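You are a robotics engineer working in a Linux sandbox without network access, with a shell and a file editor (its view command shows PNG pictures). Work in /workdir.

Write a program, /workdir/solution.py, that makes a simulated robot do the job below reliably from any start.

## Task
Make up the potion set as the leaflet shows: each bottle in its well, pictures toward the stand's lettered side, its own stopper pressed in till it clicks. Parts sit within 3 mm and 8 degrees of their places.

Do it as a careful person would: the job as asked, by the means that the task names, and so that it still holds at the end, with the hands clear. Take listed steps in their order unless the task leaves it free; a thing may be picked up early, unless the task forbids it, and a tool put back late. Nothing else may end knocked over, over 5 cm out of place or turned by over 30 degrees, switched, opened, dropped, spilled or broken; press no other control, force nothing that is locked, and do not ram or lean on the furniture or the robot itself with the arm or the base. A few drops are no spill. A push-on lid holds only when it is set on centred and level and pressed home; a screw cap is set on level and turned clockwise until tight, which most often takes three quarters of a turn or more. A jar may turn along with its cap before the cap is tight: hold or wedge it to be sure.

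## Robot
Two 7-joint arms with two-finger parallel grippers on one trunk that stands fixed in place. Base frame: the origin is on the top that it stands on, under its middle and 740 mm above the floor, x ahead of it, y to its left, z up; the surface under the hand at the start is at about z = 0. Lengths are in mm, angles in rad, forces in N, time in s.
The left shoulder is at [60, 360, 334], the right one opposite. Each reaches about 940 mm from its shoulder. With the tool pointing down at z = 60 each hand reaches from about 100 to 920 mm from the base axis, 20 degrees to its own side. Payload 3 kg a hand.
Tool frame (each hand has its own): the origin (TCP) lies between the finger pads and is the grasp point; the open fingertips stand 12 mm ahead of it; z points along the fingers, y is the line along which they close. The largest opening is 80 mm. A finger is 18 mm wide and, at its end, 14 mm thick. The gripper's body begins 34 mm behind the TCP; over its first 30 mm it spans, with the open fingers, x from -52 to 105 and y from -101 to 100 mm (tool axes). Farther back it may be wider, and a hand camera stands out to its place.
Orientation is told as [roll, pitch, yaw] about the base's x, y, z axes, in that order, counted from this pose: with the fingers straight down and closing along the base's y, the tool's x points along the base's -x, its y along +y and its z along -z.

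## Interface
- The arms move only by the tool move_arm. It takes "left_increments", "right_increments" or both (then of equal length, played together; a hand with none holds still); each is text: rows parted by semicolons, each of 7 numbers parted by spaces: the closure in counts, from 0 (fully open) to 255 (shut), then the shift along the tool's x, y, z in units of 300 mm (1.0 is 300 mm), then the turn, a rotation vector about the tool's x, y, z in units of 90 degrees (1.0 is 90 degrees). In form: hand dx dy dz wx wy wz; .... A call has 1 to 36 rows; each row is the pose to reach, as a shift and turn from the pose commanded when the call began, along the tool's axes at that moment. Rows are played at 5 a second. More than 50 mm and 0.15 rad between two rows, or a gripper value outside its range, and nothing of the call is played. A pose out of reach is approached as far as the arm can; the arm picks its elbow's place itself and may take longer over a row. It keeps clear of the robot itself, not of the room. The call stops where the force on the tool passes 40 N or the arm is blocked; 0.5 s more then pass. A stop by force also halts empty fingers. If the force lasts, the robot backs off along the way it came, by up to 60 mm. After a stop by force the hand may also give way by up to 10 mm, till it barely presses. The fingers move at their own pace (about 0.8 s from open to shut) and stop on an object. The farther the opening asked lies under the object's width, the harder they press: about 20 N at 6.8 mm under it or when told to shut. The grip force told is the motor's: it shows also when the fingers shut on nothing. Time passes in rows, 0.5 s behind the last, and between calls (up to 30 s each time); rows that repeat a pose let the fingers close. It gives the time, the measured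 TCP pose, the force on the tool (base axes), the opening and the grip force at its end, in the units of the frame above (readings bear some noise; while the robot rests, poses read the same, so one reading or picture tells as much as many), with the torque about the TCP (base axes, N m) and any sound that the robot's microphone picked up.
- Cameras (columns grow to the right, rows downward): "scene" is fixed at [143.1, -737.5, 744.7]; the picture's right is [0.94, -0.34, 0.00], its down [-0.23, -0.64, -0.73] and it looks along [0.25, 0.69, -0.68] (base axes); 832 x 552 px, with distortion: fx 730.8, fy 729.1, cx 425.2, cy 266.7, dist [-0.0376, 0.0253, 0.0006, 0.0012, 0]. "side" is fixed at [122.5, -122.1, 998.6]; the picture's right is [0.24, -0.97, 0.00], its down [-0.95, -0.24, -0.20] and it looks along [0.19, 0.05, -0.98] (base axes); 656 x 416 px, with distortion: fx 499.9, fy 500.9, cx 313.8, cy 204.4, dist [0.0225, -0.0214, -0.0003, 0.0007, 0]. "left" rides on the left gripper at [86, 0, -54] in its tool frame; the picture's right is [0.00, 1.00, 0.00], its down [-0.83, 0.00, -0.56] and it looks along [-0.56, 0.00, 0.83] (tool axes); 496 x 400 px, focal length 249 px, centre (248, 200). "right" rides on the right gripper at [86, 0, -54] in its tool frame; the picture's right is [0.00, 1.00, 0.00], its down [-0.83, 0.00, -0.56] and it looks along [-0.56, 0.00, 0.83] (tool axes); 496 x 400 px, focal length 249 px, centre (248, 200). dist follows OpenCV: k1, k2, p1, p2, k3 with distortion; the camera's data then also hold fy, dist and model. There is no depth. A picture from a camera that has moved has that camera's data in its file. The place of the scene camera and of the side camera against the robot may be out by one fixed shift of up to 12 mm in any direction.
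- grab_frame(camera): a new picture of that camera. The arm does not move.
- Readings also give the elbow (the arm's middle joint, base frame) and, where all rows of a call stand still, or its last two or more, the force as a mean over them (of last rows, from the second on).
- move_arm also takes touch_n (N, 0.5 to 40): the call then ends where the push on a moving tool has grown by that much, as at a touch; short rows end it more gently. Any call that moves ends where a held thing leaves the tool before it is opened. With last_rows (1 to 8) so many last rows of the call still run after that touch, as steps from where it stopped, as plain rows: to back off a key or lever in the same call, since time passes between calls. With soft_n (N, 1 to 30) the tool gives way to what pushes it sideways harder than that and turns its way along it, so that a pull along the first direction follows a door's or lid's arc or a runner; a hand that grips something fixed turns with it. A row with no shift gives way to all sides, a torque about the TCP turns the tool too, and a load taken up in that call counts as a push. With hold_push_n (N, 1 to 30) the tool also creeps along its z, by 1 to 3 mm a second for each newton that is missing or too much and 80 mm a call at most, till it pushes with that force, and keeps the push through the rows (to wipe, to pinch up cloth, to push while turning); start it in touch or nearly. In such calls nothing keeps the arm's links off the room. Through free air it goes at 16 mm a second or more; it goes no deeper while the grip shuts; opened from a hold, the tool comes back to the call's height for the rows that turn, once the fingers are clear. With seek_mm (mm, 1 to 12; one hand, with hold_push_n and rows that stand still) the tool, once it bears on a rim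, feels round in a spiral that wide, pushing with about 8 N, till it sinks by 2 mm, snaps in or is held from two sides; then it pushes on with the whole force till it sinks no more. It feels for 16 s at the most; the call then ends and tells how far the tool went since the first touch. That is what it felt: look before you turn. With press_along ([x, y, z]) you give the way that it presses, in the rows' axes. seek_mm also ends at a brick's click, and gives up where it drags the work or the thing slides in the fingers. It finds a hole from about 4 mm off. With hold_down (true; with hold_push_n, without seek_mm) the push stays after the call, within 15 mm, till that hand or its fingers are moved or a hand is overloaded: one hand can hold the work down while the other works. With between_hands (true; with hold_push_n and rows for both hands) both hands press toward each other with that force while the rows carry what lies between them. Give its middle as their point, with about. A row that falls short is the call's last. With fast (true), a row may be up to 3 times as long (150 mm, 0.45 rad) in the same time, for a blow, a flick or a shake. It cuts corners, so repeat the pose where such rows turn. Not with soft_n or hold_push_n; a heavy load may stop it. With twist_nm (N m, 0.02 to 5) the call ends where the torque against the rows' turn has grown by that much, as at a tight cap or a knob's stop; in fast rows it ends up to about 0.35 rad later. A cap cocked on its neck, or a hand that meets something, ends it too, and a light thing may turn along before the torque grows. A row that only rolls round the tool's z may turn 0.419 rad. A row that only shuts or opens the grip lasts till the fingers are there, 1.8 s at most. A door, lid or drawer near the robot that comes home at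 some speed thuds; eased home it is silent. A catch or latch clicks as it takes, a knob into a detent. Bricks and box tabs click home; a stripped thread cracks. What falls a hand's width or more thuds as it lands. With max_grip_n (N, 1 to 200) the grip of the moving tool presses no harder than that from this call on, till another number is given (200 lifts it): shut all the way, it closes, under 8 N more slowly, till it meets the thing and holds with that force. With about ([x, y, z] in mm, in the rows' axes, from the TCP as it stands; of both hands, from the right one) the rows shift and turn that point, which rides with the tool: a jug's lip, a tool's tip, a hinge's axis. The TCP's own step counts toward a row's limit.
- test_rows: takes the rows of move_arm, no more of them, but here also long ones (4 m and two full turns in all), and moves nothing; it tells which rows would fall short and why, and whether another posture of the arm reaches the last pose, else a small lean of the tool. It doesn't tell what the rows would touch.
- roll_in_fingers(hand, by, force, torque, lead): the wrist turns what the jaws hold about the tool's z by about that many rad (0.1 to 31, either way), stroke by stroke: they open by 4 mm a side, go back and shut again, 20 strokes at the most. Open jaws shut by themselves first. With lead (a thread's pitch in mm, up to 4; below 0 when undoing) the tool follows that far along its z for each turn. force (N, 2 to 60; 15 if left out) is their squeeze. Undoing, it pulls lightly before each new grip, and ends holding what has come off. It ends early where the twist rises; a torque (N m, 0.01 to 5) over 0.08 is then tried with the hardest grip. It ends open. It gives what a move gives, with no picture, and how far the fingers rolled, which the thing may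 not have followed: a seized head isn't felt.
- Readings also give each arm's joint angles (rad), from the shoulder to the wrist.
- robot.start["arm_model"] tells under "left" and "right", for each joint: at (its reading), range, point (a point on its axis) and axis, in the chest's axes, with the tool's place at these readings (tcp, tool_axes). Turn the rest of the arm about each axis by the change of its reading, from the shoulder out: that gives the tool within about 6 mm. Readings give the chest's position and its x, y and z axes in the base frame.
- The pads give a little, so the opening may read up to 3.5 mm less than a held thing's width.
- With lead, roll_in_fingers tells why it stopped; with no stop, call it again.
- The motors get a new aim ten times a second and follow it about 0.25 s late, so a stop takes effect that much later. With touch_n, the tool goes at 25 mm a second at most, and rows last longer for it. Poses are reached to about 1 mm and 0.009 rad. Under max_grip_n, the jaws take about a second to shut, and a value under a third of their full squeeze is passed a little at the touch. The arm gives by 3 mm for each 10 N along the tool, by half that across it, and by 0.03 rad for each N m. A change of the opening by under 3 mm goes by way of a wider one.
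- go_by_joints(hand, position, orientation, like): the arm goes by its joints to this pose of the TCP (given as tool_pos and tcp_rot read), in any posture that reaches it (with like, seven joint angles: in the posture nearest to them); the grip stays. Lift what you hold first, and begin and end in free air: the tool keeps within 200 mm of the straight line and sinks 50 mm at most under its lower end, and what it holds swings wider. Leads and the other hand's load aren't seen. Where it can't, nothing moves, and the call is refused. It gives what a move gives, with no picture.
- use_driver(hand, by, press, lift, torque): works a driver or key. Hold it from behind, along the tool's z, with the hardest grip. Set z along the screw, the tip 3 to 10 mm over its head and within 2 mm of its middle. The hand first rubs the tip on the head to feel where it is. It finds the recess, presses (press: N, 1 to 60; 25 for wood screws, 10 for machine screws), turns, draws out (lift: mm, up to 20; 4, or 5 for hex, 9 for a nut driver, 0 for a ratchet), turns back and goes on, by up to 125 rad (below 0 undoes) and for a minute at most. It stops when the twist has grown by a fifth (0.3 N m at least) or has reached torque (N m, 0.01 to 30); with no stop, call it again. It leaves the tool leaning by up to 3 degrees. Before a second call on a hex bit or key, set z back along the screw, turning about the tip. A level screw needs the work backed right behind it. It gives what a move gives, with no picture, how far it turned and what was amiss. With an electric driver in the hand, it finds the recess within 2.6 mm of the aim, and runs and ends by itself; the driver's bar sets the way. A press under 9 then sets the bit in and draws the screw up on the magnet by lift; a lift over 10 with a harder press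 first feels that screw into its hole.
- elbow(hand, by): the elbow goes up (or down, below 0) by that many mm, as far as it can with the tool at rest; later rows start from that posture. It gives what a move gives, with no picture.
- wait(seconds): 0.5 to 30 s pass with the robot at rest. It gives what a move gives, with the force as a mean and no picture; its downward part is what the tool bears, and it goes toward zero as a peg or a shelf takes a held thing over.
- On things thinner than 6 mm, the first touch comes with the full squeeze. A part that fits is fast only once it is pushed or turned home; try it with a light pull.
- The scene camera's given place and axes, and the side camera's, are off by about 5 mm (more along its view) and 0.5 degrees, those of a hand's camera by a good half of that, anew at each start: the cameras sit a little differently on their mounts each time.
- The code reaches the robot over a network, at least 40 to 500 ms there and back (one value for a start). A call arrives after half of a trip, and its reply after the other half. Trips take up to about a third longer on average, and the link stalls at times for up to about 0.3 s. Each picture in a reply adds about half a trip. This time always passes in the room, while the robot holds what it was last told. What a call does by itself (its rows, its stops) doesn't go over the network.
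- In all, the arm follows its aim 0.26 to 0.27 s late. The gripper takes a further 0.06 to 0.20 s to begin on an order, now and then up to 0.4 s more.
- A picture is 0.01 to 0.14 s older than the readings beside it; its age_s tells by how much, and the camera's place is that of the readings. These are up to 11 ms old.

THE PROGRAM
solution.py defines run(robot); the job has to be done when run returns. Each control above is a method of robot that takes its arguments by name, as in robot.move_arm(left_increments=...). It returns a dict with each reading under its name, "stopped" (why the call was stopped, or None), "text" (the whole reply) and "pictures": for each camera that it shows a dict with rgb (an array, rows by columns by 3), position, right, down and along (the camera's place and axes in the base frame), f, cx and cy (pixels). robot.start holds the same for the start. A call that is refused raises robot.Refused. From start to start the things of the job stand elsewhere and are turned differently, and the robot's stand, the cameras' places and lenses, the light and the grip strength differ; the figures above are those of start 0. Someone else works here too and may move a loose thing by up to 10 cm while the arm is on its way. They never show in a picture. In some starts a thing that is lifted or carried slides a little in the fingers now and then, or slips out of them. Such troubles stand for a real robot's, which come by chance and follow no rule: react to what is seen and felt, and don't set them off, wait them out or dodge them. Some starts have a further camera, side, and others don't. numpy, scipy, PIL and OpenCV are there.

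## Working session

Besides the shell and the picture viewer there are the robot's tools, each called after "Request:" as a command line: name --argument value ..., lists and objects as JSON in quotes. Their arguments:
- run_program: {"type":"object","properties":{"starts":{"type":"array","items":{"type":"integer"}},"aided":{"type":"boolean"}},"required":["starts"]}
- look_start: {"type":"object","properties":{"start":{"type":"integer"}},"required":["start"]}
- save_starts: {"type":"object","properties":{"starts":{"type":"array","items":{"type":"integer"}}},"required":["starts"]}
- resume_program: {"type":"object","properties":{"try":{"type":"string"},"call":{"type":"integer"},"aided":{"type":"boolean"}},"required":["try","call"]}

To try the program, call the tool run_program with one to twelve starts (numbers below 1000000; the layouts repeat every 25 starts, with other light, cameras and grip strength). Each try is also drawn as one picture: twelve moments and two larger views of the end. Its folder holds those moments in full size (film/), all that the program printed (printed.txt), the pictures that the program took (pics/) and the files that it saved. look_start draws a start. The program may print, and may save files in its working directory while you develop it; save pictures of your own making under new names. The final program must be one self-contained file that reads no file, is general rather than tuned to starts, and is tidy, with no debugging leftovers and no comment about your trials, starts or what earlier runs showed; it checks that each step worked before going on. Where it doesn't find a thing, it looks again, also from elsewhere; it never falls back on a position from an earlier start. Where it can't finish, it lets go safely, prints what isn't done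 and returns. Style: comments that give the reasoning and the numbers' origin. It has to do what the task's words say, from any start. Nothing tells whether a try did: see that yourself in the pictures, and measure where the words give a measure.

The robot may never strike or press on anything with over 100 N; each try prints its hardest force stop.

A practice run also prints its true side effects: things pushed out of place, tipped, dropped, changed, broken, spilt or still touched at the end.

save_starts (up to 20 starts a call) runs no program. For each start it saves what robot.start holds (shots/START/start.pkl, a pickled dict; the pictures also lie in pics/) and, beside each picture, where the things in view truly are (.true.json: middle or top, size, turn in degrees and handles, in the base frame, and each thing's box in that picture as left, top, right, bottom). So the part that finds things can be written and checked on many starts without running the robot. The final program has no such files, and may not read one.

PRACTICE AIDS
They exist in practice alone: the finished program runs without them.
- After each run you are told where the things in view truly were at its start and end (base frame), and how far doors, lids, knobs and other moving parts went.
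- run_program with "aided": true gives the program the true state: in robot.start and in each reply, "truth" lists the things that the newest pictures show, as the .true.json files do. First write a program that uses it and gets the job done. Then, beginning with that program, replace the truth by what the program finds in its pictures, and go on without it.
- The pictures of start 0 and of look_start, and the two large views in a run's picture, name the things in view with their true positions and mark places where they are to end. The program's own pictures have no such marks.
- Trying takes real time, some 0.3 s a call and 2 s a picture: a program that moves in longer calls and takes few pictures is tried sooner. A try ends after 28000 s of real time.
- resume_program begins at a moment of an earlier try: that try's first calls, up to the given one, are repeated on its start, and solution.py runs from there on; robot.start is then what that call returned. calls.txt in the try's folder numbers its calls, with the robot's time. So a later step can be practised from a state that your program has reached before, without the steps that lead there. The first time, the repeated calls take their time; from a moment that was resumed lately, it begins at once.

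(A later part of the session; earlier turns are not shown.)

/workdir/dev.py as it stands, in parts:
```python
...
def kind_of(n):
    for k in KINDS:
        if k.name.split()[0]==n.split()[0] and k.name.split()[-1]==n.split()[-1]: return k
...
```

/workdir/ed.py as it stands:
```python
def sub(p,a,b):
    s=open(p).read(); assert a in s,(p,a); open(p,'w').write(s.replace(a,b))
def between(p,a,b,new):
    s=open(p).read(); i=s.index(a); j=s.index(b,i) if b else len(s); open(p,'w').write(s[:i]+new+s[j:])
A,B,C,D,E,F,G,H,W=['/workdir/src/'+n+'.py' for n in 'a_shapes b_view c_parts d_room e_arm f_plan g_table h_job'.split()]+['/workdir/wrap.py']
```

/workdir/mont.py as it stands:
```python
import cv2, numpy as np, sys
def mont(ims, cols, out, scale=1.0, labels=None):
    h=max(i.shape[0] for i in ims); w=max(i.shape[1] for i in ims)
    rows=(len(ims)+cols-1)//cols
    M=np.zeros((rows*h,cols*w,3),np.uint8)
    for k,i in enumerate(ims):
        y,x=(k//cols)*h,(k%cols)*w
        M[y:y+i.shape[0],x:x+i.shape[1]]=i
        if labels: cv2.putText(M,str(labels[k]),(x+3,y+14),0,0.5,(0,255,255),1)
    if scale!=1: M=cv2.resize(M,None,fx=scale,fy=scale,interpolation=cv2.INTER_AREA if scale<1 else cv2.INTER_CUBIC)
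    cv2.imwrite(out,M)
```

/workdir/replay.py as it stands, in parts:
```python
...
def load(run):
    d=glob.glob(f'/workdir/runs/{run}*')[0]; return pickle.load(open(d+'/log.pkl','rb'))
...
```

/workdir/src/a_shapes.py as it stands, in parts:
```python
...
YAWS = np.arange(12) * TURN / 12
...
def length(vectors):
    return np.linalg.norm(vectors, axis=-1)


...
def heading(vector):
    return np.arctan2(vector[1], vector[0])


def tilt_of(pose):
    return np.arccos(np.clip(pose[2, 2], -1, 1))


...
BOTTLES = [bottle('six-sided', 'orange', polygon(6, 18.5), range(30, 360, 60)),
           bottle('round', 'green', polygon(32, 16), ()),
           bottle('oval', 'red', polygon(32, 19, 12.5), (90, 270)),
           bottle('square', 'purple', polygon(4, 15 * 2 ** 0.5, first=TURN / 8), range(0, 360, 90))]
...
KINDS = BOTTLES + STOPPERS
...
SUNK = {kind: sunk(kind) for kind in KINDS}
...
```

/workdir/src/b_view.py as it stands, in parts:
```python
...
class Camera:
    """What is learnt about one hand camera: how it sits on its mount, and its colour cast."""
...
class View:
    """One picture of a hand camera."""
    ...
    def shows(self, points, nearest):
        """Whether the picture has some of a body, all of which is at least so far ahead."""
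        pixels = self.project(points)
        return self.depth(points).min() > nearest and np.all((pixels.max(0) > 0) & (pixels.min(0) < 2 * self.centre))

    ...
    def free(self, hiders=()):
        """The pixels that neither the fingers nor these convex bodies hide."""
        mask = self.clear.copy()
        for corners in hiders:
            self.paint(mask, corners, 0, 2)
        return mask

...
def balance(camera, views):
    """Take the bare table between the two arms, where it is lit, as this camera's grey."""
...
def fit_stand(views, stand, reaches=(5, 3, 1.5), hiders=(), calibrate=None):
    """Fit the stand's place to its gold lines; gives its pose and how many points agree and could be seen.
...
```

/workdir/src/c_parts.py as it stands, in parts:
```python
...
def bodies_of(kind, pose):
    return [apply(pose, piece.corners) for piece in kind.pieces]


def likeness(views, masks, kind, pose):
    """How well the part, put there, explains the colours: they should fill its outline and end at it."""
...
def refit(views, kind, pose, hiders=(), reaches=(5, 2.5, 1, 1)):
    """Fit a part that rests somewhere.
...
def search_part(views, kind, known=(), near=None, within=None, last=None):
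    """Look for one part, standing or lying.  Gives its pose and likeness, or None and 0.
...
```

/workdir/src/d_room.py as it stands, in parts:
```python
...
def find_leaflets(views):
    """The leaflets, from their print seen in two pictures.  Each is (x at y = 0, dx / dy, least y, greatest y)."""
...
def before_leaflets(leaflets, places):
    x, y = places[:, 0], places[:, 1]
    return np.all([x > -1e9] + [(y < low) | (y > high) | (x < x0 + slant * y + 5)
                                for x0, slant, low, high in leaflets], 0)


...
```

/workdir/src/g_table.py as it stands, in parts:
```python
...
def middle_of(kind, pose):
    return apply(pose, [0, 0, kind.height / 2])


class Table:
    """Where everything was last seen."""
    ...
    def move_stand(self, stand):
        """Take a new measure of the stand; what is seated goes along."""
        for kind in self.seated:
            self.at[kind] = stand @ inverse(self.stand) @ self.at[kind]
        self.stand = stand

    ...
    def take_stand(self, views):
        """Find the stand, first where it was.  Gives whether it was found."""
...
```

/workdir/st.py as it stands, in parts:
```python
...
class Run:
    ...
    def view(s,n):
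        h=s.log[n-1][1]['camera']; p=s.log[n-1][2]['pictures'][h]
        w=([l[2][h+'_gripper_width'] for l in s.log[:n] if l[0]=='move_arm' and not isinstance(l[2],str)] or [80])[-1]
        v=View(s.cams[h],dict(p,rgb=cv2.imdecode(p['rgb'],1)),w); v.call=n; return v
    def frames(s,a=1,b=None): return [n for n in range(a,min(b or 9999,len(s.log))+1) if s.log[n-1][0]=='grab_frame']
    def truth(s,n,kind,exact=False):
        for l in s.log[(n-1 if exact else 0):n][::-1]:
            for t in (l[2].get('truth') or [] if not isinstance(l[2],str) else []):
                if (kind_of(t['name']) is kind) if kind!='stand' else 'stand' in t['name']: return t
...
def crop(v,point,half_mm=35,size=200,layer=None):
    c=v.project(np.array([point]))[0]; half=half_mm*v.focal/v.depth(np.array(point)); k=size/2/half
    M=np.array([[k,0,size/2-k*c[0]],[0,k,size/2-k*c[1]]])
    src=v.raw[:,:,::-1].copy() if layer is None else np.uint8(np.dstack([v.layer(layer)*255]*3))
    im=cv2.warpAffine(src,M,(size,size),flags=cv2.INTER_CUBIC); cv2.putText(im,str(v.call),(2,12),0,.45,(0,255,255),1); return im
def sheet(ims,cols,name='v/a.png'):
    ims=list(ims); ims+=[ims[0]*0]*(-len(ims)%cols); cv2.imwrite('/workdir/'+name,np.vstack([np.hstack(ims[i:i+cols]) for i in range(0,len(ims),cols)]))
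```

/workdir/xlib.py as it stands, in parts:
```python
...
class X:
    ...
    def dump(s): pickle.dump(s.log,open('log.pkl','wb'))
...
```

```bash
cd /workdir && cat src/c_parts.py | sed -n 1,275p
```

```text
# ----------------------------------------------------------------- the parts

def layered(view, kind, pose):
    """The part's pieces from front to back, each with the corners of its outline."""
    eye = apply(inverse(pose), view.pose[:3, 3])[2]
    for piece in sorted(kind.pieces, key=lambda p: max(p.profile[0][0] - eye, eye - p.profile[-1][0])):
        pixels = view.project(apply(pose, piece.corners))
        hull = cv2.convexHull(pixels.astype(np.float32), returnPoints=False)[:, 0]
        yield piece, piece.corners[hull], pixels[hull]


def outline(view, kind, pose):
    """Points of the part on the edges that this view shows, their outward direction and their colour."""
    shapes = []
    for piece, corners, pixels in layered(view, kind, pose):
        sides = np.roll(pixels, -1, 0) - pixels
        shapes.append((piece, corners, pixels, length(sides), unit(np.c_[sides[:, 1], -sides[:, 0]])))
    points, normals, colours = [], [], []
    for i, (piece, corners, pixels, sides, outward) in enumerate(shapes):
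        ends = np.r_[0, np.cumsum(sides)]
        marks = np.arange(1, ends[-1], max(2, ends[-1] / 150))
        side = np.searchsorted(ends, marks) - 1
        share = ((marks - ends[side]) / sides[side])[:, None]
        on_edge = corners[side] * (1 - share) + np.roll(corners, -1, 0)[side] * share
        places = view.project(apply(pose, on_edge))
        keep = np.ones(len(marks), bool)
        for j, (other, _, others, _, out) in enumerate(shapes):
            if j < i or (j > i and other.colour == piece.colour):
                keep &= ((places[:, None] - others) * out).sum(2).max(1) > 1.5
        points.append(on_edge[keep])
        normals.append(outward[side[keep]])
        colours += [piece.colour] * keep.sum()
    return np.vstack(points), np.vstack(normals), np.array(colours)


def find_edges(view, mask, kind, pose, reach):
    """Look for the part's edges within reach (mm) of its outline.

    An edge is a step in the picture where the piece's own colour ends.  Gives
    points of the part, the edges' places and directions, and a weight from 0 to 1.
    """
    points, normals, colours = outline(view, kind, pose)
    pixels = view.project(apply(pose, points))
    span = max(2.0, reach * view.focal / max(view.depth(apply(pose, points)).mean(), 30))
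    shown = np.all([sample(mask, pixels + k * normals) > 0.9 for k in (-2, 0, 2)], 0)
    points, normals, colours, pixels = points[shown], normals[shown], colours[shown], pixels[shown]
    steps = np.arange(-np.ceil(span) - 3, np.ceil(span) + 3.1, 0.5)
    places = pixels[:, None] + steps[:, None] * normals[:, None]
    rgb = sample(view.layer('rgb'), places)
    own = np.zeros(places.shape[:2])
    for colour in set(colours):
        own[colours == colour] = sample(view.layer(colour), places[colours == colour])
    inside = np.max([own[:, k:k - 12] for k in (0, 2, 4)], 0)
    outside = (own[:, 10:-2] + own[:, 12:]) / 2
    step = length(rgb[:, 8:-4] - rgb[:, 4:-8]) / (length(rgb[:, 6:-6]) + 0.3) ** 0.5
    prior = np.exp(-0.3 * (steps[6:-6] / span) ** 2) * sample(mask, places[:, 6:-6])
    # White has no hue to tell it from the table, so there the step itself counts for more.
    agreement = np.clip(inside - 0.7 * outside, 0, 1) + np.where(colours == 'white', 0.5, 0.1)[:, None]
    at, _ = peak(step * agreement * prior)
    rows, near = np.arange(len(at)), np.round(at).astype(int)
    weight = ramp(step[rows, near], 0.02, 0.12) * np.clip(agreement[rows, near], 0, 1)
    # The colour only chooses the step.  Its place is where the light, which is
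    # about the square of a pixel's value, changes fastest: blur leaves that in place.
    change = length(rgb[:, 8:-4] ** 2 - rgb[:, 4:-8] ** 2)
    at, _ = peak(change * (np.abs(np.arange(step.shape[1]) - near[:, None]) <= 3))
    return points, pixels + (steps[6] + at / 2)[:, None] * normals, normals, weight


def fit_part(views, kind, prior, slack, about=None, reaches=(5, 2.5, 1, 1), hiders=(), held=False):
    """Fit a part's pose to its edges; gives the pose and the share of its outline that agrees.

    slack tells how far the pose may stray from the prior along and round the
    axes of `about` (the part's own, if none).  A held part is given in the tool frame.
    """
    about = prior if about is None else about
    slack = np.array(slack, float)
    masks = [view.free(in_front(view, hiders, (view.tool @ prior if held else prior)[:3, 3])) for view in views]
    x, support = np.zeros(6), 0.0

    def posed(x, view=None):
        pose = about @ nudge(x * slack) @ inverse(about) @ prior
        return view.tool @ pose if held and view else pose

    for reach in reaches:
        edges = [(view, *find_edges(view, mask, kind, posed(x, view), reach)) for view, mask in zip(views, masks)
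                 if view.shows(apply(posed(x, view), kind.corners), 12)]
        weight = np.concatenate([np.zeros(0)] + [edge[4] for edge in edges])
        if weight.sum() < 6:
            return posed(x), 0.0

        def misses(x, edges=edges):
            return np.concatenate([((view.project(apply(posed(x, view), points)) - found) * normals).sum(1)
                                   for view, points, found, normals, _ in edges])

        gaps = misses(x)
        slopes = np.array([(misses(x + 0.01 * e) - gaps) / 0.01 for e in np.eye(6)]).T
        change = np.zeros(6)
        for tolerance in np.geomspace(max(reach, 1), max(reach / 4, 0.5), 6):
            # Neighbouring edge points err alike, so each counts as if it were good to 1.5 pixels only.
            w = weight / (1 + ((gaps + slopes @ change) / tolerance) ** 2) ** 1.5 / 1.5 ** 2
            change = -np.linalg.solve(slopes.T * w @ slopes + np.eye(6), slopes.T * w @ gaps + x)
        x = x + change
        support = np.mean(np.minimum(2 * weight, 1) * (np.abs(gaps + slopes @ change) < 1))
    return posed(x), support


def in_front(view, bodies, point):
    """Those convex bodies that lie nearer to the camera than the point."""
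    eye = view.pose[:3, 3]
    return [body for body in bodies if length(body.mean(0)[:2] - eye[:2]) < length(point[:2] - eye[:2]) + 5]


def bodies_of(kind, pose):
    return [apply(pose, piece.corners) for piece in kind.pieces]


def likeness(views, masks, kind, pose):
    """How well the part, put there, explains the colours: they should fill its outline and end at it."""
    tally = {piece.colour: np.zeros(2) for piece in kind.pieces}
    spill = weight = 0.0
    for view, mask in zip(views, masks):
        corners = apply(pose, kind.corners)
        if view.depth(corners).min() < 30:
            continue
        pixels = view.project(corners)
        low = np.maximum(pixels.min(0).astype(int) - 6, 0)
        high = np.minimum(pixels.max(0).astype(int) + 8, mask.shape[::-1])
        if np.any(high - low < 8):
            continue
        window = np.s_[low[1]:high[1], low[0]:high[0]]
        drawn = np.zeros(mask[window].shape, np.uint8)
        pieces = list(layered(view, kind, pose))[::-1]
        for number, (_, _, hull) in enumerate(pieces, 1):
            cv2.fillConvexPoly(drawn, np.round((hull - low) * 8).astype(np.int32), number, shift=3)
        shown = mask[window] > 0
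        inside = (drawn > 0) & shown
        border = (cv2.dilate(drawn, np.ones((11, 11), np.uint8)) > 0) & (drawn == 0) & shown
        if inside.sum() > 20 and border.any():
            share = inside.sum() / np.count_nonzero(drawn)
            for number, (piece, _, _) in enumerate(pieces, 1):
                fits = view.layer(piece.colour.replace('white', 'whitish'))[window][(drawn == number) & shown]
                tally[piece.colour] += share / inside.sum() * np.array([fits.sum(), fits.size])
            spill += share * sum(view.layer(colour)[window][border].mean() for colour in kind.signs)
            weight += share
    if weight == 0:
        return 0.0
    # Each colour has to be there: a small piece such as the iris counts for more than its area.
    filled, area = np.array([row for row in tally.values() if row[1] > 0]).T
    filled = np.exp(np.average(np.log(filled / area + 0.05), weights=area ** 0.5)) - 0.05
    return (filled * weight - 1.3 * spill) / (weight + 0.2)


def resting(kind, tilt, yaw, roll, place):
    """The pose of the part at rest on the table, with its coloured middle over this place."""
    pose = spin('z', yaw) @ spin('y', tilt) @ spin('z', roll)
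    middle = apply(pose, [0, 0, kind.mark])
    return shift(place[0] - middle[0], place[1] - middle[1], -apply(pose, kind.corners)[:, 2].min()) @ pose


def refit(views, kind, pose, hiders=(), reaches=(5, 2.5, 1, 1)):
    """Fit a part that rests somewhere.

    It can slide and turn, in a well only by its play.  A fallen one may also
    be propped up or rolled over, but one picture can't tell that.
    """
    if tilt_of(pose) < 1e-3:
        play = 1 if kind in SUNK.values() else 8
        slack = (play, play, 1e-3, 1e-6, 1e-6, 0.035 * play if kind.turns else 1e-6)
        return fit_part(views, kind, pose, slack, None, reaches, hiders)
    middle = apply(pose, [0, 0, kind.mark])
    if len(views) > 1:
        ahead, slack = pose[:3, 2], (6, 6, 1, 0.1 if kind.flats else 1e-6, 0.04, 0.2)
    else:
        # From less than 30 degrees above, an error of 1 mm in the part's height would pass for 2 mm of distance.
        ahead = unit(middle - views[0].pose[:3, 3])
        slack = (6, 6, 1e-3, 1e-6, 1e-6, 0.2) if ahead[2] < -0.5 else (1e-3, 6, 1, 1e-6, 1e-6, 0.2)
    return fit_part(views, kind, pose, slack, shift(*middle) @ spin('z', heading(ahead)), reaches, hiders)


def climb(views, masks, kind, pose, freedoms):
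    """Shift and turn a rough guess, in ever smaller steps, for as long as its likeness grows.

    freedoms are among along, across, up, roll, pitch and yaw (0 to 5).
    """
    best = likeness(views, masks, kind, pose)
    for step in kind.height * np.array([0.2, 0.1, 0.05]):
        for _ in range(3):
            before = best
            for freedom in freedoms:
                about = frame(origin=apply(pose, [0, 0, kind.mark])) @ spin('z', heading(pose[:, 2]))
                six = np.eye(6)[freedom] * (step if freedom < 3 else 2 * step / kind.height)
                tries = [about @ nudge(sign * six) @ inverse(about) @ pose for sign in (-1, 1)]
                best, pose = max([(best, pose)] + [(likeness(views, masks, kind, p), p) for p in tries], key=score_of)
            if best == before:
                break
    return pose


def search_part(views, kind, known=(), near=None, within=None, last=None):
    """Look for one part, standing or lying.  Gives its pose and likeness, or None and 0.

    known are the convex bodies of parts already found, whose pixels are spoken for; within
    tells for an array of places whether the part can be there; last is where it was seen before.
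    """
    masks = [view.free(known) for view in views]
    xs, ys = np.arange(-60, 640, 4.0), np.arange(-500, 440, 4.0)
    if near is not None:
        xs, ys = xs[np.abs(xs - near[0]) < 130], ys[np.abs(ys - near[1]) < 130]
    places, fits = lattice(xs, ys), []
    if last is not None and apply(last, kind.corners)[:, 2].min() < 2:
        fits.append(refit(views, kind, last, known, (9, 6, 3, 2)))
    for fallen in (False, True):
        # The white eyeball is told by its iris or, on its side, by its cork.
        colour, heights = kind.colour, [12] if fallen else [10, 30, 50, 65] if kind.is_bottle else [kind.mark]
        if colour == 'white':
            colour, heights = ('cork', [10]) if fallen else ('green', [38])
        votes = [vote(views, colour, np.c_[places, np.full(len(places), z)], masks) for z in heights]
        plan = np.mean([share * seen / (seen + 0.3) for share, seen in votes], 0)
        plan = (plan if within is None else plan * within(places)).reshape(len(xs), len(ys))
        plan = ndimage.gaussian_filter(plan, 1.0) - ndimage.gaussian_filter(plan, 7.0)
        tops, guesses = np.flatnonzero((plan == ndimage.maximum_filter(plan, 7)) & (plan > 0.08)), []
        for place in places[tops[np.argsort(-plan.flat[tops])[:5]]]:
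            if not fallen:
                poses = [resting(kind, 0, yaw, 0, place) for yaw in (rad([0, 45, 90, 135]) if kind.flats else [0])]
            else:
                poses = [resting(kind, tilt, yaw, -kind.flats[0] if kind.flats else 0,
                                 place + ahead * np.array([np.cos(yaw), np.sin(yaw)]))
                         for tilt, yaw, ahead in product(kind.rests, YAWS, (14, 22) if kind.colour == 'white' else [0])]
            scored = sorted(((likeness(views, masks, kind, pose), pose) for pose in poses), key=score_of, reverse=True)
            guesses += scored[:3 if fallen else 2]
        for _, pose in sorted(guesses, key=score_of, reverse=True)[:4]:
            # The middle of a lying part's colour is ill defined, so that guess is too rough for its edges.
            pose = climb(views, masks, kind, pose, (0, 1, 5)) if fallen else pose
            fits.append(refit(views, kind, pose, known, (9, 6, 3, 2)))
        pose, score = best_of(views, masks, kind, fits)
        if score > 0.55 and len(views) > 4:  # so many pictures agree this well with the true pose only
            break
    return pose, score


def best_of(views, masks, kind, fits):
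    """Of some fitted poses, each with its support, the one that the colours bear out best, and its score."""
    scored = [(pose, likeness(views, masks, kind, pose) * (0.6 + 0.4 * support)) for pose, support in fits]
    return max(scored + [(None, 0.0)], key=lambda pair: pair[1])


def search_propped(views, kind, known, near):
    """Look for a part at any height and slant: it may have dropped onto the stand, into a well or against the rack.

    This takes close pictures from several sides.  Gives its pose and likeness, or None and 0.
    """
    masks = [view.free(known) for view in views]
    ranges = [near[0] + np.arange(-110, 111, 5), near[1] + np.arange(-110, 111, 5), np.arange(0, 111, 5)]
    points, guesses = lattice(*ranges), []
    slants = [np.eye(4)] + [spin('z', yaw) @ spin('y', tilt) @ spin('z', -kind.flats[0] if kind.flats else 0)
                            for tilt in rad([30, 60, 90, 120, 150]) for yaw in YAWS]
    head = ('green', 38) if kind.colour == 'white' else (kind.colour, kind.mark)
    for colour, height in [head] + [('cork', 13)] * (not kind.is_bottle):
        share, seen = vote(views, colour, points, masks)
        space = (share * seen / (seen + 1)).reshape([len(values) for values in ranges])
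        space = ndimage.gaussian_filter(space, 1.3) - ndimage.gaussian_filter(space, 5.0)
        tops = np.flatnonzero((space == ndimage.maximum_filter(space, 5)) & (space > 0.08))
        for point in points[tops[np.argsort(-space.flat[tops])[:3]]]:
            poses = [shift(*point) @ slant @ shift(0, 0, -height) for slant in slants]
            scored = sorted(((likeness(views, masks, kind, pose), pose) for pose in poses), key=score_of, reverse=True)
            guesses += scored[:3]
    fits = []
    for _, start in sorted(guesses, key=score_of, reverse=True)[:4]:
        start = climb(views, masks, kind, start, (0, 1, 2, 4, 5))
        for roll in rad([0, 45, 90, 135] if kind.flats else [0]):
            pose = start @ spin('z', roll)
            pose, support = fit_part(views, kind, pose, (10, 10, 10, 0.3, 0.3, 0.3 if kind.turns else 1e-6),
                                     pose @ shift(0, 0, kind.mark), (10, 7, 4, 2, 1), known)
```

```bash
cd /workdir && cat dev.py | head -20; cat > pv.py <<'EOF'
"""views from a run's pics folder (unaided runs)"""
exec(open('/workdir/st.py').read())
import json,os
def pics(run):
    d=glob.glob(f'/workdir/runs/{run}*')[0]
    names=sorted((int(os.path.basename(f).split('_')[0]),f) for f in glob.glob(d+'/pics/*.png') if not os.path.basename(f).startswith('000'))
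    calls=[l.split() for l in open(d+'/calls.txt') if 'grab_frame' in l]
    return [(int(c[0]),float(c[1]),f) for c,(n,f) in zip(calls,names)]
CAMS={'left':Camera(),'right':Camera()}
def pview(f,opening=80):
    p=json.load(open(f[:-3]+'json')); p['rgb']=cv2.imread(f)[:,:,::-1].copy()
    return View(CAMS['left' if 'left' in f else 'right'],p,opening)
EOF
cat > t81.py <<'EOF'
exec(open('pv.py').read())
ps=pics('036_start5011'); print(len(ps))
sel=[p for p in ps if p[0] in (314,318,322,326,330,334,772,776,780,784)]+[p for p in ps if 784<p[0]<800][:2]
ims=[]
for c,t,f in sel:
    im=cv2.imread(f); cv2.putText(im,f'{c} {t:.0f}',(4,16),0,.6,(0,255,255),2); ims.append(cv2.resize(im,None,fx=.8,fy=.8,interpolation=cv2.INTER_AREA))
sheet(ims,4)
EOF
python3 t81.py
```

```text
import glob,pickle,time,os
for _f in sorted(glob.glob('/workdir/src/[a-z]_*.py')): exec(compile(open(_f).read(),_f,'exec'))
from mont import mont
np.set_printoptions(precision=2,suppress=True,linewidth=200)
def kind_of(n):
    for k in KINDS:
        if k.name.split()[0]==n.split()[0] and k.name.split()[-1]==n.split()[-1]: return k
def load8(run):
    L=pickle.load(open(f'{run}/log.pkl','rb')); C={'left':Camera(),'right':Camera()}
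    V=[(l[0],l[1],View(C[l[1]],l[2],l[3][l[1]+'_gripper_width'])) for l in L if l[1] in C]
    for h in C:
        vs=[v for t,c,v in V if c==h and t=='survey']
        if vs: balance(C[h],vs)
    T={}
    for l in L:
        for t in l[4] or []: T[t['name'] if t['name']!='leaflet' else 'leaflet%d'%(t['centre'][1]>100)]=t
    return C,V,T
def yaw_of(P): return np.degrees(heading(P[:,0]))
def calibrated8(run):
    f=f'v/cal_{os.path.basename(run)}.pkl'
233
```

View /workdir/v/a.png

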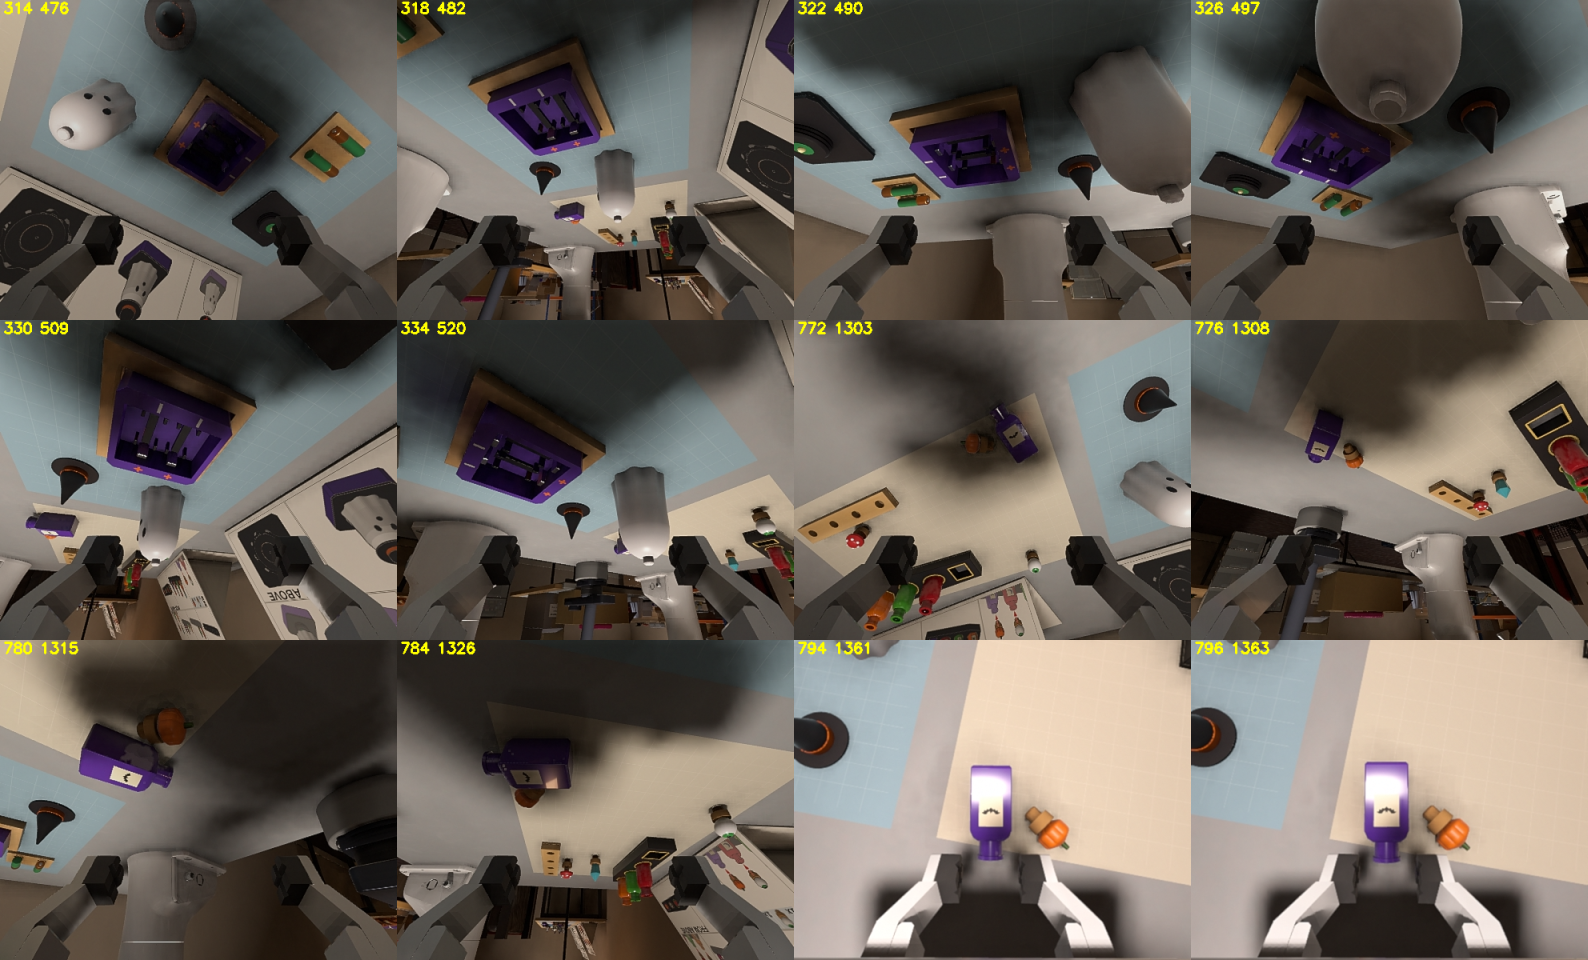

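```bash
cd /workdir && cat >> pv.py <<'EOF'
def calibrated(ps):
    vs=[pview(f) for c,t,f in ps[:16]]
    for cam in CAMS.values(): balance(cam,[v for v in vs[:10] if v.camera is cam])
    table=Table(); table.leaflets=find_leaflets(vs[:10]); table.take_stand(vs[:10])
    for more in (vs[10:13],vs[13:16]):
        cam=more[0].camera; cam.calibrated=True
        stand,a,b=fit_stand([v for v in vs[:10] if v.camera is cam]+more,table.stand,(7,4,2,1.5),(),cam); table.move_stand(stand); print('cal',a,b)
    return table
EOF
cat > t82.py <<'EOF'
exec(open('pv.py').read())
ps=pics('036_start5011'); table=calibrated(ps); k=BOTTLES[3]
def P(p): return p is not None and '%s yaw %.0f tilt %.0f'%(middle_of(k,p).round(),np.degrees(heading(p[:,2] if tilt_of(p)>.1 else p[:,0])),np.degrees(tilt_of(p)))
print([c for c,t,f in ps if 250<c<312])
close=[pview(f) for c,t,f in ps if c in (772,776,780,784)]
true,s=search_part(close,k,(),np.array([230,130,15])); print('close',P(true),s)
_b=best_of
def best_of(views,masks,kind,fits):
    for p,sup in fits: print('      ',P(p),'like %.2f sup %.2f'%(likeness(views,masks,kind,p),sup))
    return _b(views,masks,kind,fits)
for a,b in ((270,310),(340,385)):
    vs=[pview(f) for c,t,f in ps if a<=c<=b][-10:]
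    masks=[v.free(()) for v in vs]
    print('true',likeness(vs,masks,k,true),refit(vs,k,true)[1],[round(likeness([v],[m],k,true),2) for v,m in zip(vs,masks)])
    p,s=search_part(vs,k,(),None,lambda pl:before_leaflets(table.leaflets,pl)); print(P(p),s)
ims=[]
for v in vs+close: v.call=0; ims.append(crop(v,middle_of(k,true),50,110)); 
for v in vs+close: ims.append(crop(v,middle_of(k,true),50,110,'purple')); 
sheet(ims,14)
EOF
python3 t82.py; grep -n "def colour_layer\|def layer" -A42 src/b_view.py | head -120
```

```text
cal 862 862
cal 657 657
[251, 253, 255, 257, 260, 268, 272, 276, 280, 284, 294, 298, 302, 306, 310]
close [265. 109.  35.] yaw 12 tilt 0 0.23976617083930074
true 0.30991646188780864 0.26227291843382183 [np.float64(0.31), np.float64(0.23), np.float64(0.17), 0.0, np.float64(0.23), np.float64(0.14), np.float64(0.36), np.float64(0.31), np.float64(0.33)]
       [262. 109.  35.] yaw 4 tilt 0 like 0.34 sup 0.22
       [262. 109.  35.] yaw 94 tilt 0 like 0.34 sup 0.22
       [331. 398.  35.] yaw 2 tilt 0 like 0.21 sup 0.39
       [331. 398.  35.] yaw 91 tilt 0 like 0.21 sup 0.38
       [262. 109.  35.] yaw 4 tilt 0 like 0.34 sup 0.22
       [262. 109.  35.] yaw 94 tilt 0 like 0.34 sup 0.22
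       [331. 398.  35.] yaw 2 tilt 0 like 0.21 sup 0.39
       [331. 398.  35.] yaw 91 tilt 0 like 0.21 sup 0.38
       [331. 380.  15.] yaw 91 tilt 90 like 0.34 sup 0.53
       [265.  89.  15.] yaw -81 tilt 90 like 0.24 sup 0.31
       [263.  92.  16.] yaw 82 tilt 89 like 0.21 sup 0.19
       [220. 104.  15.] yaw -178 tilt 90 like 0.17 sup 0.19
[331. 380.  15.] yaw 91 tilt 90 0.27988481341606014
true 0.3315334019595559 0.24749614907175033 [np.float64(0.34), np.float64(0.2), np.float64(0.35), np.float64(0.29), np.float64(0.33), 0.0, np.float64(0.32), np.float64(0.23), np.float64(0.16), 0.0]
       [262. 110.  35.] yaw 3 tilt 0 like 0.35 sup 0.21
       [262. 110.  35.] yaw 93 tilt 0 like 0.35 sup 0.21
       [227. 107.  35.] yaw -6 tilt 0 like 0.27 sup 0.19
       [227. 107.  35.] yaw 84 tilt 0 like 0.27 sup 0.19
       [262. 110.  35.] yaw 3 tilt 0 like 0.35 sup 0.21
       [262. 110.  35.] yaw 93 tilt 0 like 0.35 sup 0.21
       [227. 107.  35.] yaw -6 tilt 0 like 0.27 sup 0.19
       [227. 107.  35.] yaw 84 tilt 0 like 0.27 sup 0.19
       [329. 380.  15.] yaw 95 tilt 90 like 0.36 sup 0.38
       [265.  89.  15.] yaw -81 tilt 90 like 0.25 sup 0.31
       [259. 127.  15.] yaw 100 tilt 90 like 0.32 sup 0.33
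       [265.  89.  15.] yaw -81 tilt 90 like 0.25 sup 0.31
[329. 380.  15.] yaw 95 tilt 90 0.27195177121047265
90:    def layer(self, name):
91-        """The balanced picture ('rgb', 'light', 'hue'), or how well each pixel fits a material (0 to 1)."""
92-        if name == 'rgb':
93-            return cv2.GaussianBlur(self.raw / self.camera.grey, (0, 0), 0.6).astype(np.float32)
94-        rgb = self.layer('rgb')
95-        hue, purity, top = cv2.split(cv2.cvtColor(rgb, cv2.COLOR_RGB2HSV))
96-        light, saturation = sum(cv2.split(rgb)) / 3, purity * top / (top + 0.03)
97-        if name in ('light', 'hue'):
98-            return light if name == 'light' else hue
99-        if name in ('white', 'pale', 'whitish'):
100-            return self.whiteness(name, light, saturation).astype(np.float32)
101-        if name == 'line':  # thin, golden and lighter than both its sides
102-            ridge = cv2.morphologyEx(light, cv2.MORPH_TOPHAT, np.ones((7, 7), np.uint8)) / (light + 0.15)
103-            return cv2.dilate(ramp(ridge, 0.05, 0.3) * self.layer('gold'), np.ones((3, 3), np.uint8))
104-        own, spread, least = HUES[name.split()[-1]]
105-        least *= 0.6 if name.startswith('tint') else 1
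106-        off = np.abs(hue_step(own, hue))
107-        return ramp(off, 1.35 * spread, 0.85 * spread) * ramp(saturation, 0.8 * least, 1.2 * least)
108-
109-    def whiteness(self, name, light, saturation):
110-        """Pale has no colour, and white is also lighter than what lies round it; on a bright mat it is only whitish."""
111-        channels = np.array(cv2.split(self.raw))
112-        # What burns out in the picture has no colour cast to take off.
113-        saturation = np.minimum(saturation, np.where(channels.max(0) > 225, np.ptp(channels, axis=0) / 255, 1))
114-        around = cv2.medianBlur(np.uint8(np.clip(light * 150, 0, 255)), 41) / 150
115-        share = {'pale': 0, 'whitish': 0.4, 'white': 1}[name]
116-        return ramp(saturation, 0.2, 0.12) * (share * ramp(light / (around + 0.02), 1.0, 1.15)
117-                                              + (1 - share) * ramp(light, 0.25, 0.4))
118-
119-
120-def sample(image, pixels):
121-    """The image's values at these places (any shape), and 0 outside it."""
122-    flat = pixels.reshape(-1, 2).clip(-9, 9999).astype(np.float32)
123-    rows = np.resize(flat, (len(flat) // 1000 + 1, 1000, 2)) if len(flat) else np.zeros((1, 1, 2), np.float32)
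124-    values = cv2.remap(image.astype(np.float32, copy=False), rows, None, cv2.INTER_LINEAR)
125-    return values.reshape((-1,) + image.shape[2:])[:len(flat)].reshape(pixels.shape[:-1] + image.shape[2:])
126-
127-
128-def vote(views, name, points, masks=None):
129-    """For each point, the mean fit to a material over the views that show its place, and their number."""
130-    total, seen = np.zeros(len(points)), np.zeros(len(points))
131-    for view, mask in zip(views, masks or [view.clear for view in views]):
132-        pixels = view.project(points)
```

View /workdir/v/a.png

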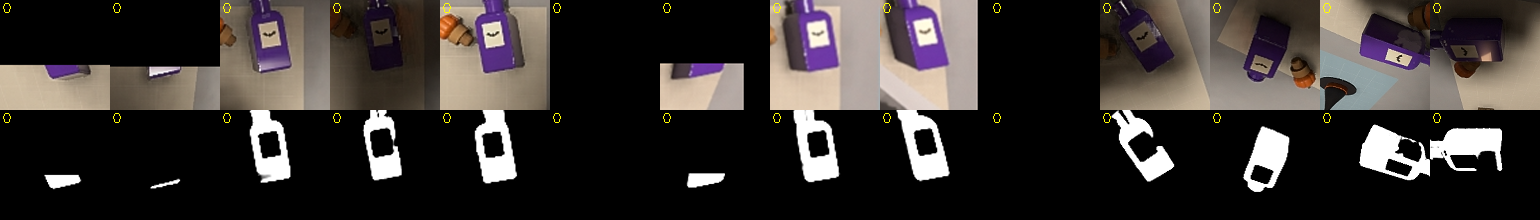

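```bash
cd /workdir && sed -n 275,282p src/c_parts.py; grep -n ">> survey\|look \|search_part\|>> find\|search_prop" runs/032_start3010/trace.txt | sed -n 52,84p | cut -c1-120; python3 - <<'EOF'
exec(open('/workdir/st.py').read())
r=Run('032_start3010'); print(r.truth(201,BOTTLES[0]))
EOF
```

```text
                                     pose @ shift(0, 0, kind.mark), (10, 7, 4, 2, 1), known)
            if tilt_of(pose) < 0.1:  # then it stands on something level
                foot = apply(pose, [0, 0, kind.mark]) - kind.mark * UP
                pose = shift(*foot) @ spin('z', heading(pose[:, 0]))
            # Nothing sinks into the table, a bottle does not come to rest on its neck, and one picture has no depth.
            possible = apply(pose, kind.corners)[:, 2].min() > -2 and not (kind.is_bottle and tilt_of(pose) > rad(130))
            if possible and vote(views, kind.colour, apply(pose, [[0, 0, kind.mark]]), masks)[1][0] > 1:
                fits.append((pose, support))
165:[171] look left tool [200.37 120.58 232.4 ] cam-reading [ 0.97 -0.22  0.3 ]
167:[175] look left tool [302.59 229.84 246.97] cam-reading [ 0.69 -0.26 -0.23]
173:[185] look right tool [ 386.42 -329.42  326.42] cam-reading [ 0.02 -0.42  0.02]
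175:[189] look right tool [ 387.81 -132.2   325.77] cam-reading [ 0.51 -0.4  -0.13]
177:[193] look right tool [ 301.06 -100.58  247.29] cam-reading [ 0.56 -0.58 -0.11]
179:[197] look right tool [ 202.12 -139.87  233.15] cam-reading [ 0.72 -0.57 -0.35]
181:[201] look right tool [ 301.36 -301.22  246.43] cam-reading [ 0.36 -0.52 -0.27]
183:[201] search_part six-sided bottle [ 159.23 -200.02   15.47] yaw -34.6 tilt 89.7 score 0.78
184:[201] search_part round bottle [ 92.96 -46.3   -0.  ] yaw -0.0 tilt 0.0 score 0.76
185:[201] search_part oval bottle [287.48  93.73  -0.  ] yaw -43.7 tilt 0.0 score 0.62
186:[201] search_part square bottle [214.58 -75.97  -0.  ] yaw 134.8 tilt 0.0 score 0.67
187:[201] search_part crystal stopper [ 209.34 -188.33   -0.  ] yaw -7.8 tilt 0.0 score 0.45
188:[201] search_part toadstool stopper [278.53 -85.1   -0.  ] yaw -0.0 tilt 0.0 score 0.45
189:[201] search_part pumpkin stopper [450.67  88.1   -0.  ] yaw 0.0 tilt 0.0 score 0.58
190:[201] search_part eyeball stopper [ 406.39 -277.57   -0.  ] yaw 0.0 tilt 0.0 score 0.40
192:[201] >> find six-sided bottle
194:[205] look right tool [211.78 -79.49 155.17] cam-reading [-0.02 -0.79 -0.33]
196:[209] look right tool [116.67 -98.47 156.65] cam-reading [ 0.17 -0.37  0.35]
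197:[209] search_part six-sided bottle [ 159.12 -200.11   16.07] yaw -34.4 tilt 89.7 score 0.73
198:[209] search_propped six-sided bottle [ 163.33 -177.93   30.84] yaw 114.2 tilt 70.5 score 0.20
204:[219] look left tool [ 146.74 -161.71  121.88] cam-reading [ 0.84 -0.21  0.48]
205:[219] search_part six-sided bottle [ 159.28 -199.81   15.89] yaw -33.9 tilt 89.2 score 0.75
206:[219] search_propped six-sided bottle [ 159.26 -199.81   15.82] yaw 144.9 tilt 89.2 score 0.76
208:[223] look left tool [ 240.36 -156.94  118.24] cam-reading [ 0.76 -0.44  0.04]
209:[223] search_part six-sided bottle [ 159.49 -199.58   15.78] yaw -34.6 tilt 89.8 score 0.76
210:[223] search_propped six-sided bottle [ 159.5  -199.59   15.75] yaw 145.0 tilt 89.8 score 0.77
216:[230] look left tool [ 172.62 -176.69   74.79] cam-reading [ 0.32 -0.29  0.29]
220:[232] look left tool [ 173.25 -178.2    66.82] cam-reading [ 0.55 -0.4  -0.08]
224:[234] look left tool [ 172.93 -178.67   33.73] cam-reading [ 0.53 -0.07  0.23]
228:[236] look left tool [ 172.65 -178.76   19.01] cam-reading [ 0.65 -0.16  0.11]
233:[239] look left tool [ 172.52 -178.88   54.84] cam-reading [ 0.22 -0.38  0.34]
238:[243] look left tool [208.76  29.11  46.99] cam-reading [ 0.66 -0.09  0.19]
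247:[247] >> find six-sided bottle
{'name': 'six-sided potion bottle', 'centre': [179.0, -171.0, 16.0], 'size': [37.0, 32.0, 70.0], 'yaw': 145.0, 'tilt': 90, 'foot_top_z': [-8.0, 40.0]}
```

```bash
cd /workdir && cat > t83.py <<'EOF'
"""collect fallen-part search cases"""
exec(open('/workdir/st.py').read())
import re
cases=[]
for d in sorted(glob.glob('runs/0[23]*')):
    if int(d[5:8])<21 or not os.path.exists(d+'/states.pkl') or d[5:8] in('035',): continue
    lines=open(d+'/trace.txt').read().split('\n')
    if not lines[0].startswith(('[0]','[1]','[2]','[3]')): continue
    try: r=Run(d[5:])
    except Exception as e: continue
    mode=None; frames=[]
    for l in lines:
        m=re.match(r'\[(\d+)\]',l)
        if not m: continue
        n=int(m[1])
        if '>> survey' in l: mode,frames='survey',[]
        elif '>> find ' in l: mode,frames='find',[]
        elif '>> ' in l and 'calibrate' not in l: mode=None
        elif '] look ' in l and mode: frames.append(n)
        elif 'search_part' in l and mode and frames:
            k=kind_of(' '.join(l.split()[2:4])); t=r.truth(n,k)
            if t and t.get('tilt',0)>60 and t['centre'][2]<21 and (mode=='survey' or len(frames)==2):
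                later=[c for c in r.states if c>=n]
                if not later: continue
                st=r.states[min(later)]
                others=[(kk,p,kk in st['seated']) for kk,p in st['at'].items() if kk!=k.name and (mode=='find' or kk in st['seated'])]
                cases.append(dict(run=d[5:],mode=mode,frames=list(frames[-10:] if mode=='find' else frames),kind=k.name,t=t,others=others,leaflets=st['leaflets']))
pickle.dump(cases,open('v/fallen.pkl','wb'))
import collections; print(len(cases),collections.Counter((c['mode'],c['kind']) for c in cases))
EOF
time python3 t83.py
cat > t84.py <<'EOF'
"""regression of search_part on fallen parts: t84.py PART(0/1) TAG [bottle|stopper]"""
exec(open('/workdir/st.py').read())
import sys
cases=pickle.load(open('v/fallen.pkl','rb')); K={k.name:k for k in KINDS}
runs=sorted({c['run'] for c in cases})[int(sys.argv[1])::2]; out=[]
for name in runs:
    mine=[c for c in cases if c['run']==name and (len(sys.argv)<4 or sys.argv[3] in c['kind'])]
    if not mine: continue
    r=Run(name)
    for c in mine:
        k=K[c['kind']]; vs=[r.view(n) for n in c['frames']]
        known=[b for kk,p,seated in c['others'] for b in bodies_of(SUNK[K[kk]] if seated else K[kk],p)]
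        true=np.array(c['t']['centre']); t0=time.time()
        p,s=search_part(vs,k,known,true if c['mode']=='find' else None,lambda pl:before_leaflets(c['leaflets'],pl))
        err=999 if p is None else length(middle_of(k,p)-true)+50*(tilt_of(p)<.5)
        out.append((name,c['frames'][-1],c['mode'],c['kind'],round(err),round(s,2),time.time()-t0))
pickle.dump(out,open(f'v/fall_{sys.argv[2]}_{sys.argv[1]}.pkl','wb'))
EOF
cat > fall.sh <<'EOF'
#!/bin/bash
export OMP_NUM_THREADS=1 OPENBLAS_NUM_THREADS=1
python3 t84.py 0 $1 $2 & python3 t84.py 1 $1 $2; wait
python3 - $1 <<'PY'
import pickle,sys
o=sum((pickle.load(open(f'v/fall_{sys.argv[1]}_{i}.pkl','rb')) for i in (0,1)),[])
for mode in ('survey','find'):
    m=[x for x in o if x[2]==mode]; print(mode,len(m),'ok',sum(x[4]<8 for x in m),'near',sum(8<=x[4]<90 for x in m),'time %.1f'%(sum(x[6] for x in m)/len(m)))
for x in sorted(o):
    if x[4]>=8: print('  ',*x[:6])
PY
EOF
chmod +x fall.sh; time ./fall.sh base
```

```text
204 Counter({('find', 'eyeball stopper'): 50, ('survey', 'eyeball stopper'): 41, ('find', 'crystal stopper'): 35, ('survey', 'crystal stopper'): 16, ('find', 'toadstool stopper'): 16, ('find', 'six-sided bottle'): 12, ('find', 'oval bottle'): 11, ('survey', 'oval bottle'): 7, ('survey', 'six-sided bottle'): 5, ('find', 'pumpkin stopper'): 3, ('survey', 'pumpkin stopper'): 3, ('find', 'square bottle'): 2, ('survey', 'toadstool stopper'): 2, ('survey', 'square bottle'): 1})
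survey 75 ok 65 near 4 time 2.3
find 129 ok 120 near 7 time 0.6
   024_start111 563 survey oval bottle 82 0.3
   024_start111 571 find oval bottle 82 0.24
   024_start117 277 survey eyeball stopper 420 0.15
   024_start117 579 survey eyeball stopper 420 0.15
   024_start117 625 find eyeball stopper 999 0.0
   024_start117 707 survey eyeball stopper 420 0.15
   024_start117 784 survey eyeball stopper 16 0.28
   024_start117 856 survey eyeball stopper 214 0.15
   024_start117 912 find eyeball stopper 999 0.0
   024_start117 967 survey eyeball stopper 420 0.15
   024_start117 1061 survey eyeball stopper 225 0.15
   024_start117 1073 find eyeball stopper 9 0.28
   024_start117 1135 survey eyeball stopper 11 0.26
   024_start117 1155 find eyeball stopper 10 0.32
   032_start3010 403 find six-sided bottle 17 0.42
   033_start4001 198 survey six-sided bottle 77 0.26
   033_start4001 227 find six-sided bottle 24 0.14
   034_start4020 312 find oval bottle 84 0.22
   034_start4020 355 find oval bottle 80 0.25
real	0m20.080s
user	0m4.988s
sys	0m14.794s

real	2m37.396s
user	4m15.775s
sys	0m4.214s
```

```bash
cd /workdir && python3 - <<'EOF'
exec(open('ed.py').read())
sub(C,"""        # The white eyeball is told by its iris or, on its side, by its cork.
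        colour, heights = kind.colour, [12] if fallen else [10, 30, 50, 65] if kind.is_bottle else [kind.mark]
        if colour == 'white':
            colour, heights = ('cork', [10]) if fallen else ('green', [38])
""","""        # The white eyeball is told by its iris or, on its side, by its cork.  A bottle that lies with
        # its picture up is purest at its foot or shoulder.  offsets lead from such a spot to the middle.
        colour, heights = kind.colour, [12] if fallen else [10, 30, 50, 65] if kind.is_bottle else [kind.mark]
        offsets = (-24, -4, 16) if kind.is_bottle else (0,)
        if colour == 'white':
            colour, heights, offsets = ('cork', [10], (14, 22)) if fallen else ('green', [38], offsets)
""")
sub(C,"product(kind.rests, YAWS, (14, 22) if kind.colour == 'white' else [0])","product(kind.rests, YAWS, offsets)")
EOF
./fall.sh new bottle; python3 t82.py 2>&1 | grep -v "^   "
```

```text
survey 13 ok 13 near 0 time 3.2
find 25 ok 24 near 1 time 1.0
   034_start4020 355 find oval bottle 80 0.25
cal 862 862
cal 657 657
[251, 253, 255, 257, 260, 268, 272, 276, 280, 284, 294, 298, 302, 306, 310]
close [244. 105.  15.] yaw -170 tilt 90 0.6067163741175425
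true 0.5079245529168723 0.7420277768810247 [np.float64(0.41), np.float64(0.45), np.float64(0.44), 0.0, np.float64(0.33), np.float64(0.15), np.float64(0.54), np.float64(0.52), np.float64(0.53)]
[244. 105.  15.] yaw -170 tilt 90 0.46093405752231875
true 0.5336674156696067 0.7558870925335719 [np.float64(0.45), np.float64(0.22), np.float64(0.53), np.float64(0.5), np.float64(0.53), 0.0, np.float64(0.43), np.float64(0.45), np.float64(0.45), 0.0]
[244. 105.  15.] yaw -170 tilt 90 0.48552010691796293
```

```bash
cd /workdir && cat > t85.py <<'EOF'
exec(open('/workdir/st.py').read())
cases=pickle.load(open('v/fallen.pkl','rb')); K={k.name:k for k in KINDS}; ims=[]
for name,n in (('034_start4020',355),('024_start117',277),('024_start117',625),('024_start117',1073)):
    c=[c for c in cases if c['run']==name and c['frames'][-1]==n][0]; r=Run(name); print(name,n,c['t']['centre'],c['t']['yaw'],c['t']['tilt'])
    vs=[r.view(n) for n in c['frames']]; p=np.array(c['t']['centre'])
    vs=[v for v in vs if v.shows(p[None],0)][:5]
    ims+=[crop(v,p,60,150) for v in vs]
sheet(ims,9)
EOF
python3 t85.py
```

```text
034_start4020 355 [425.0, -58.0, 13.0] 64.0 90
024_start117 277 [50.0, -148.0, 15.0] 3.0 90
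024_start117 625 [-17.0, -154.0, 10.0] -150.0 89
024_start117 1073 [-17.0, -154.0, 10.0] -150.0 89
```

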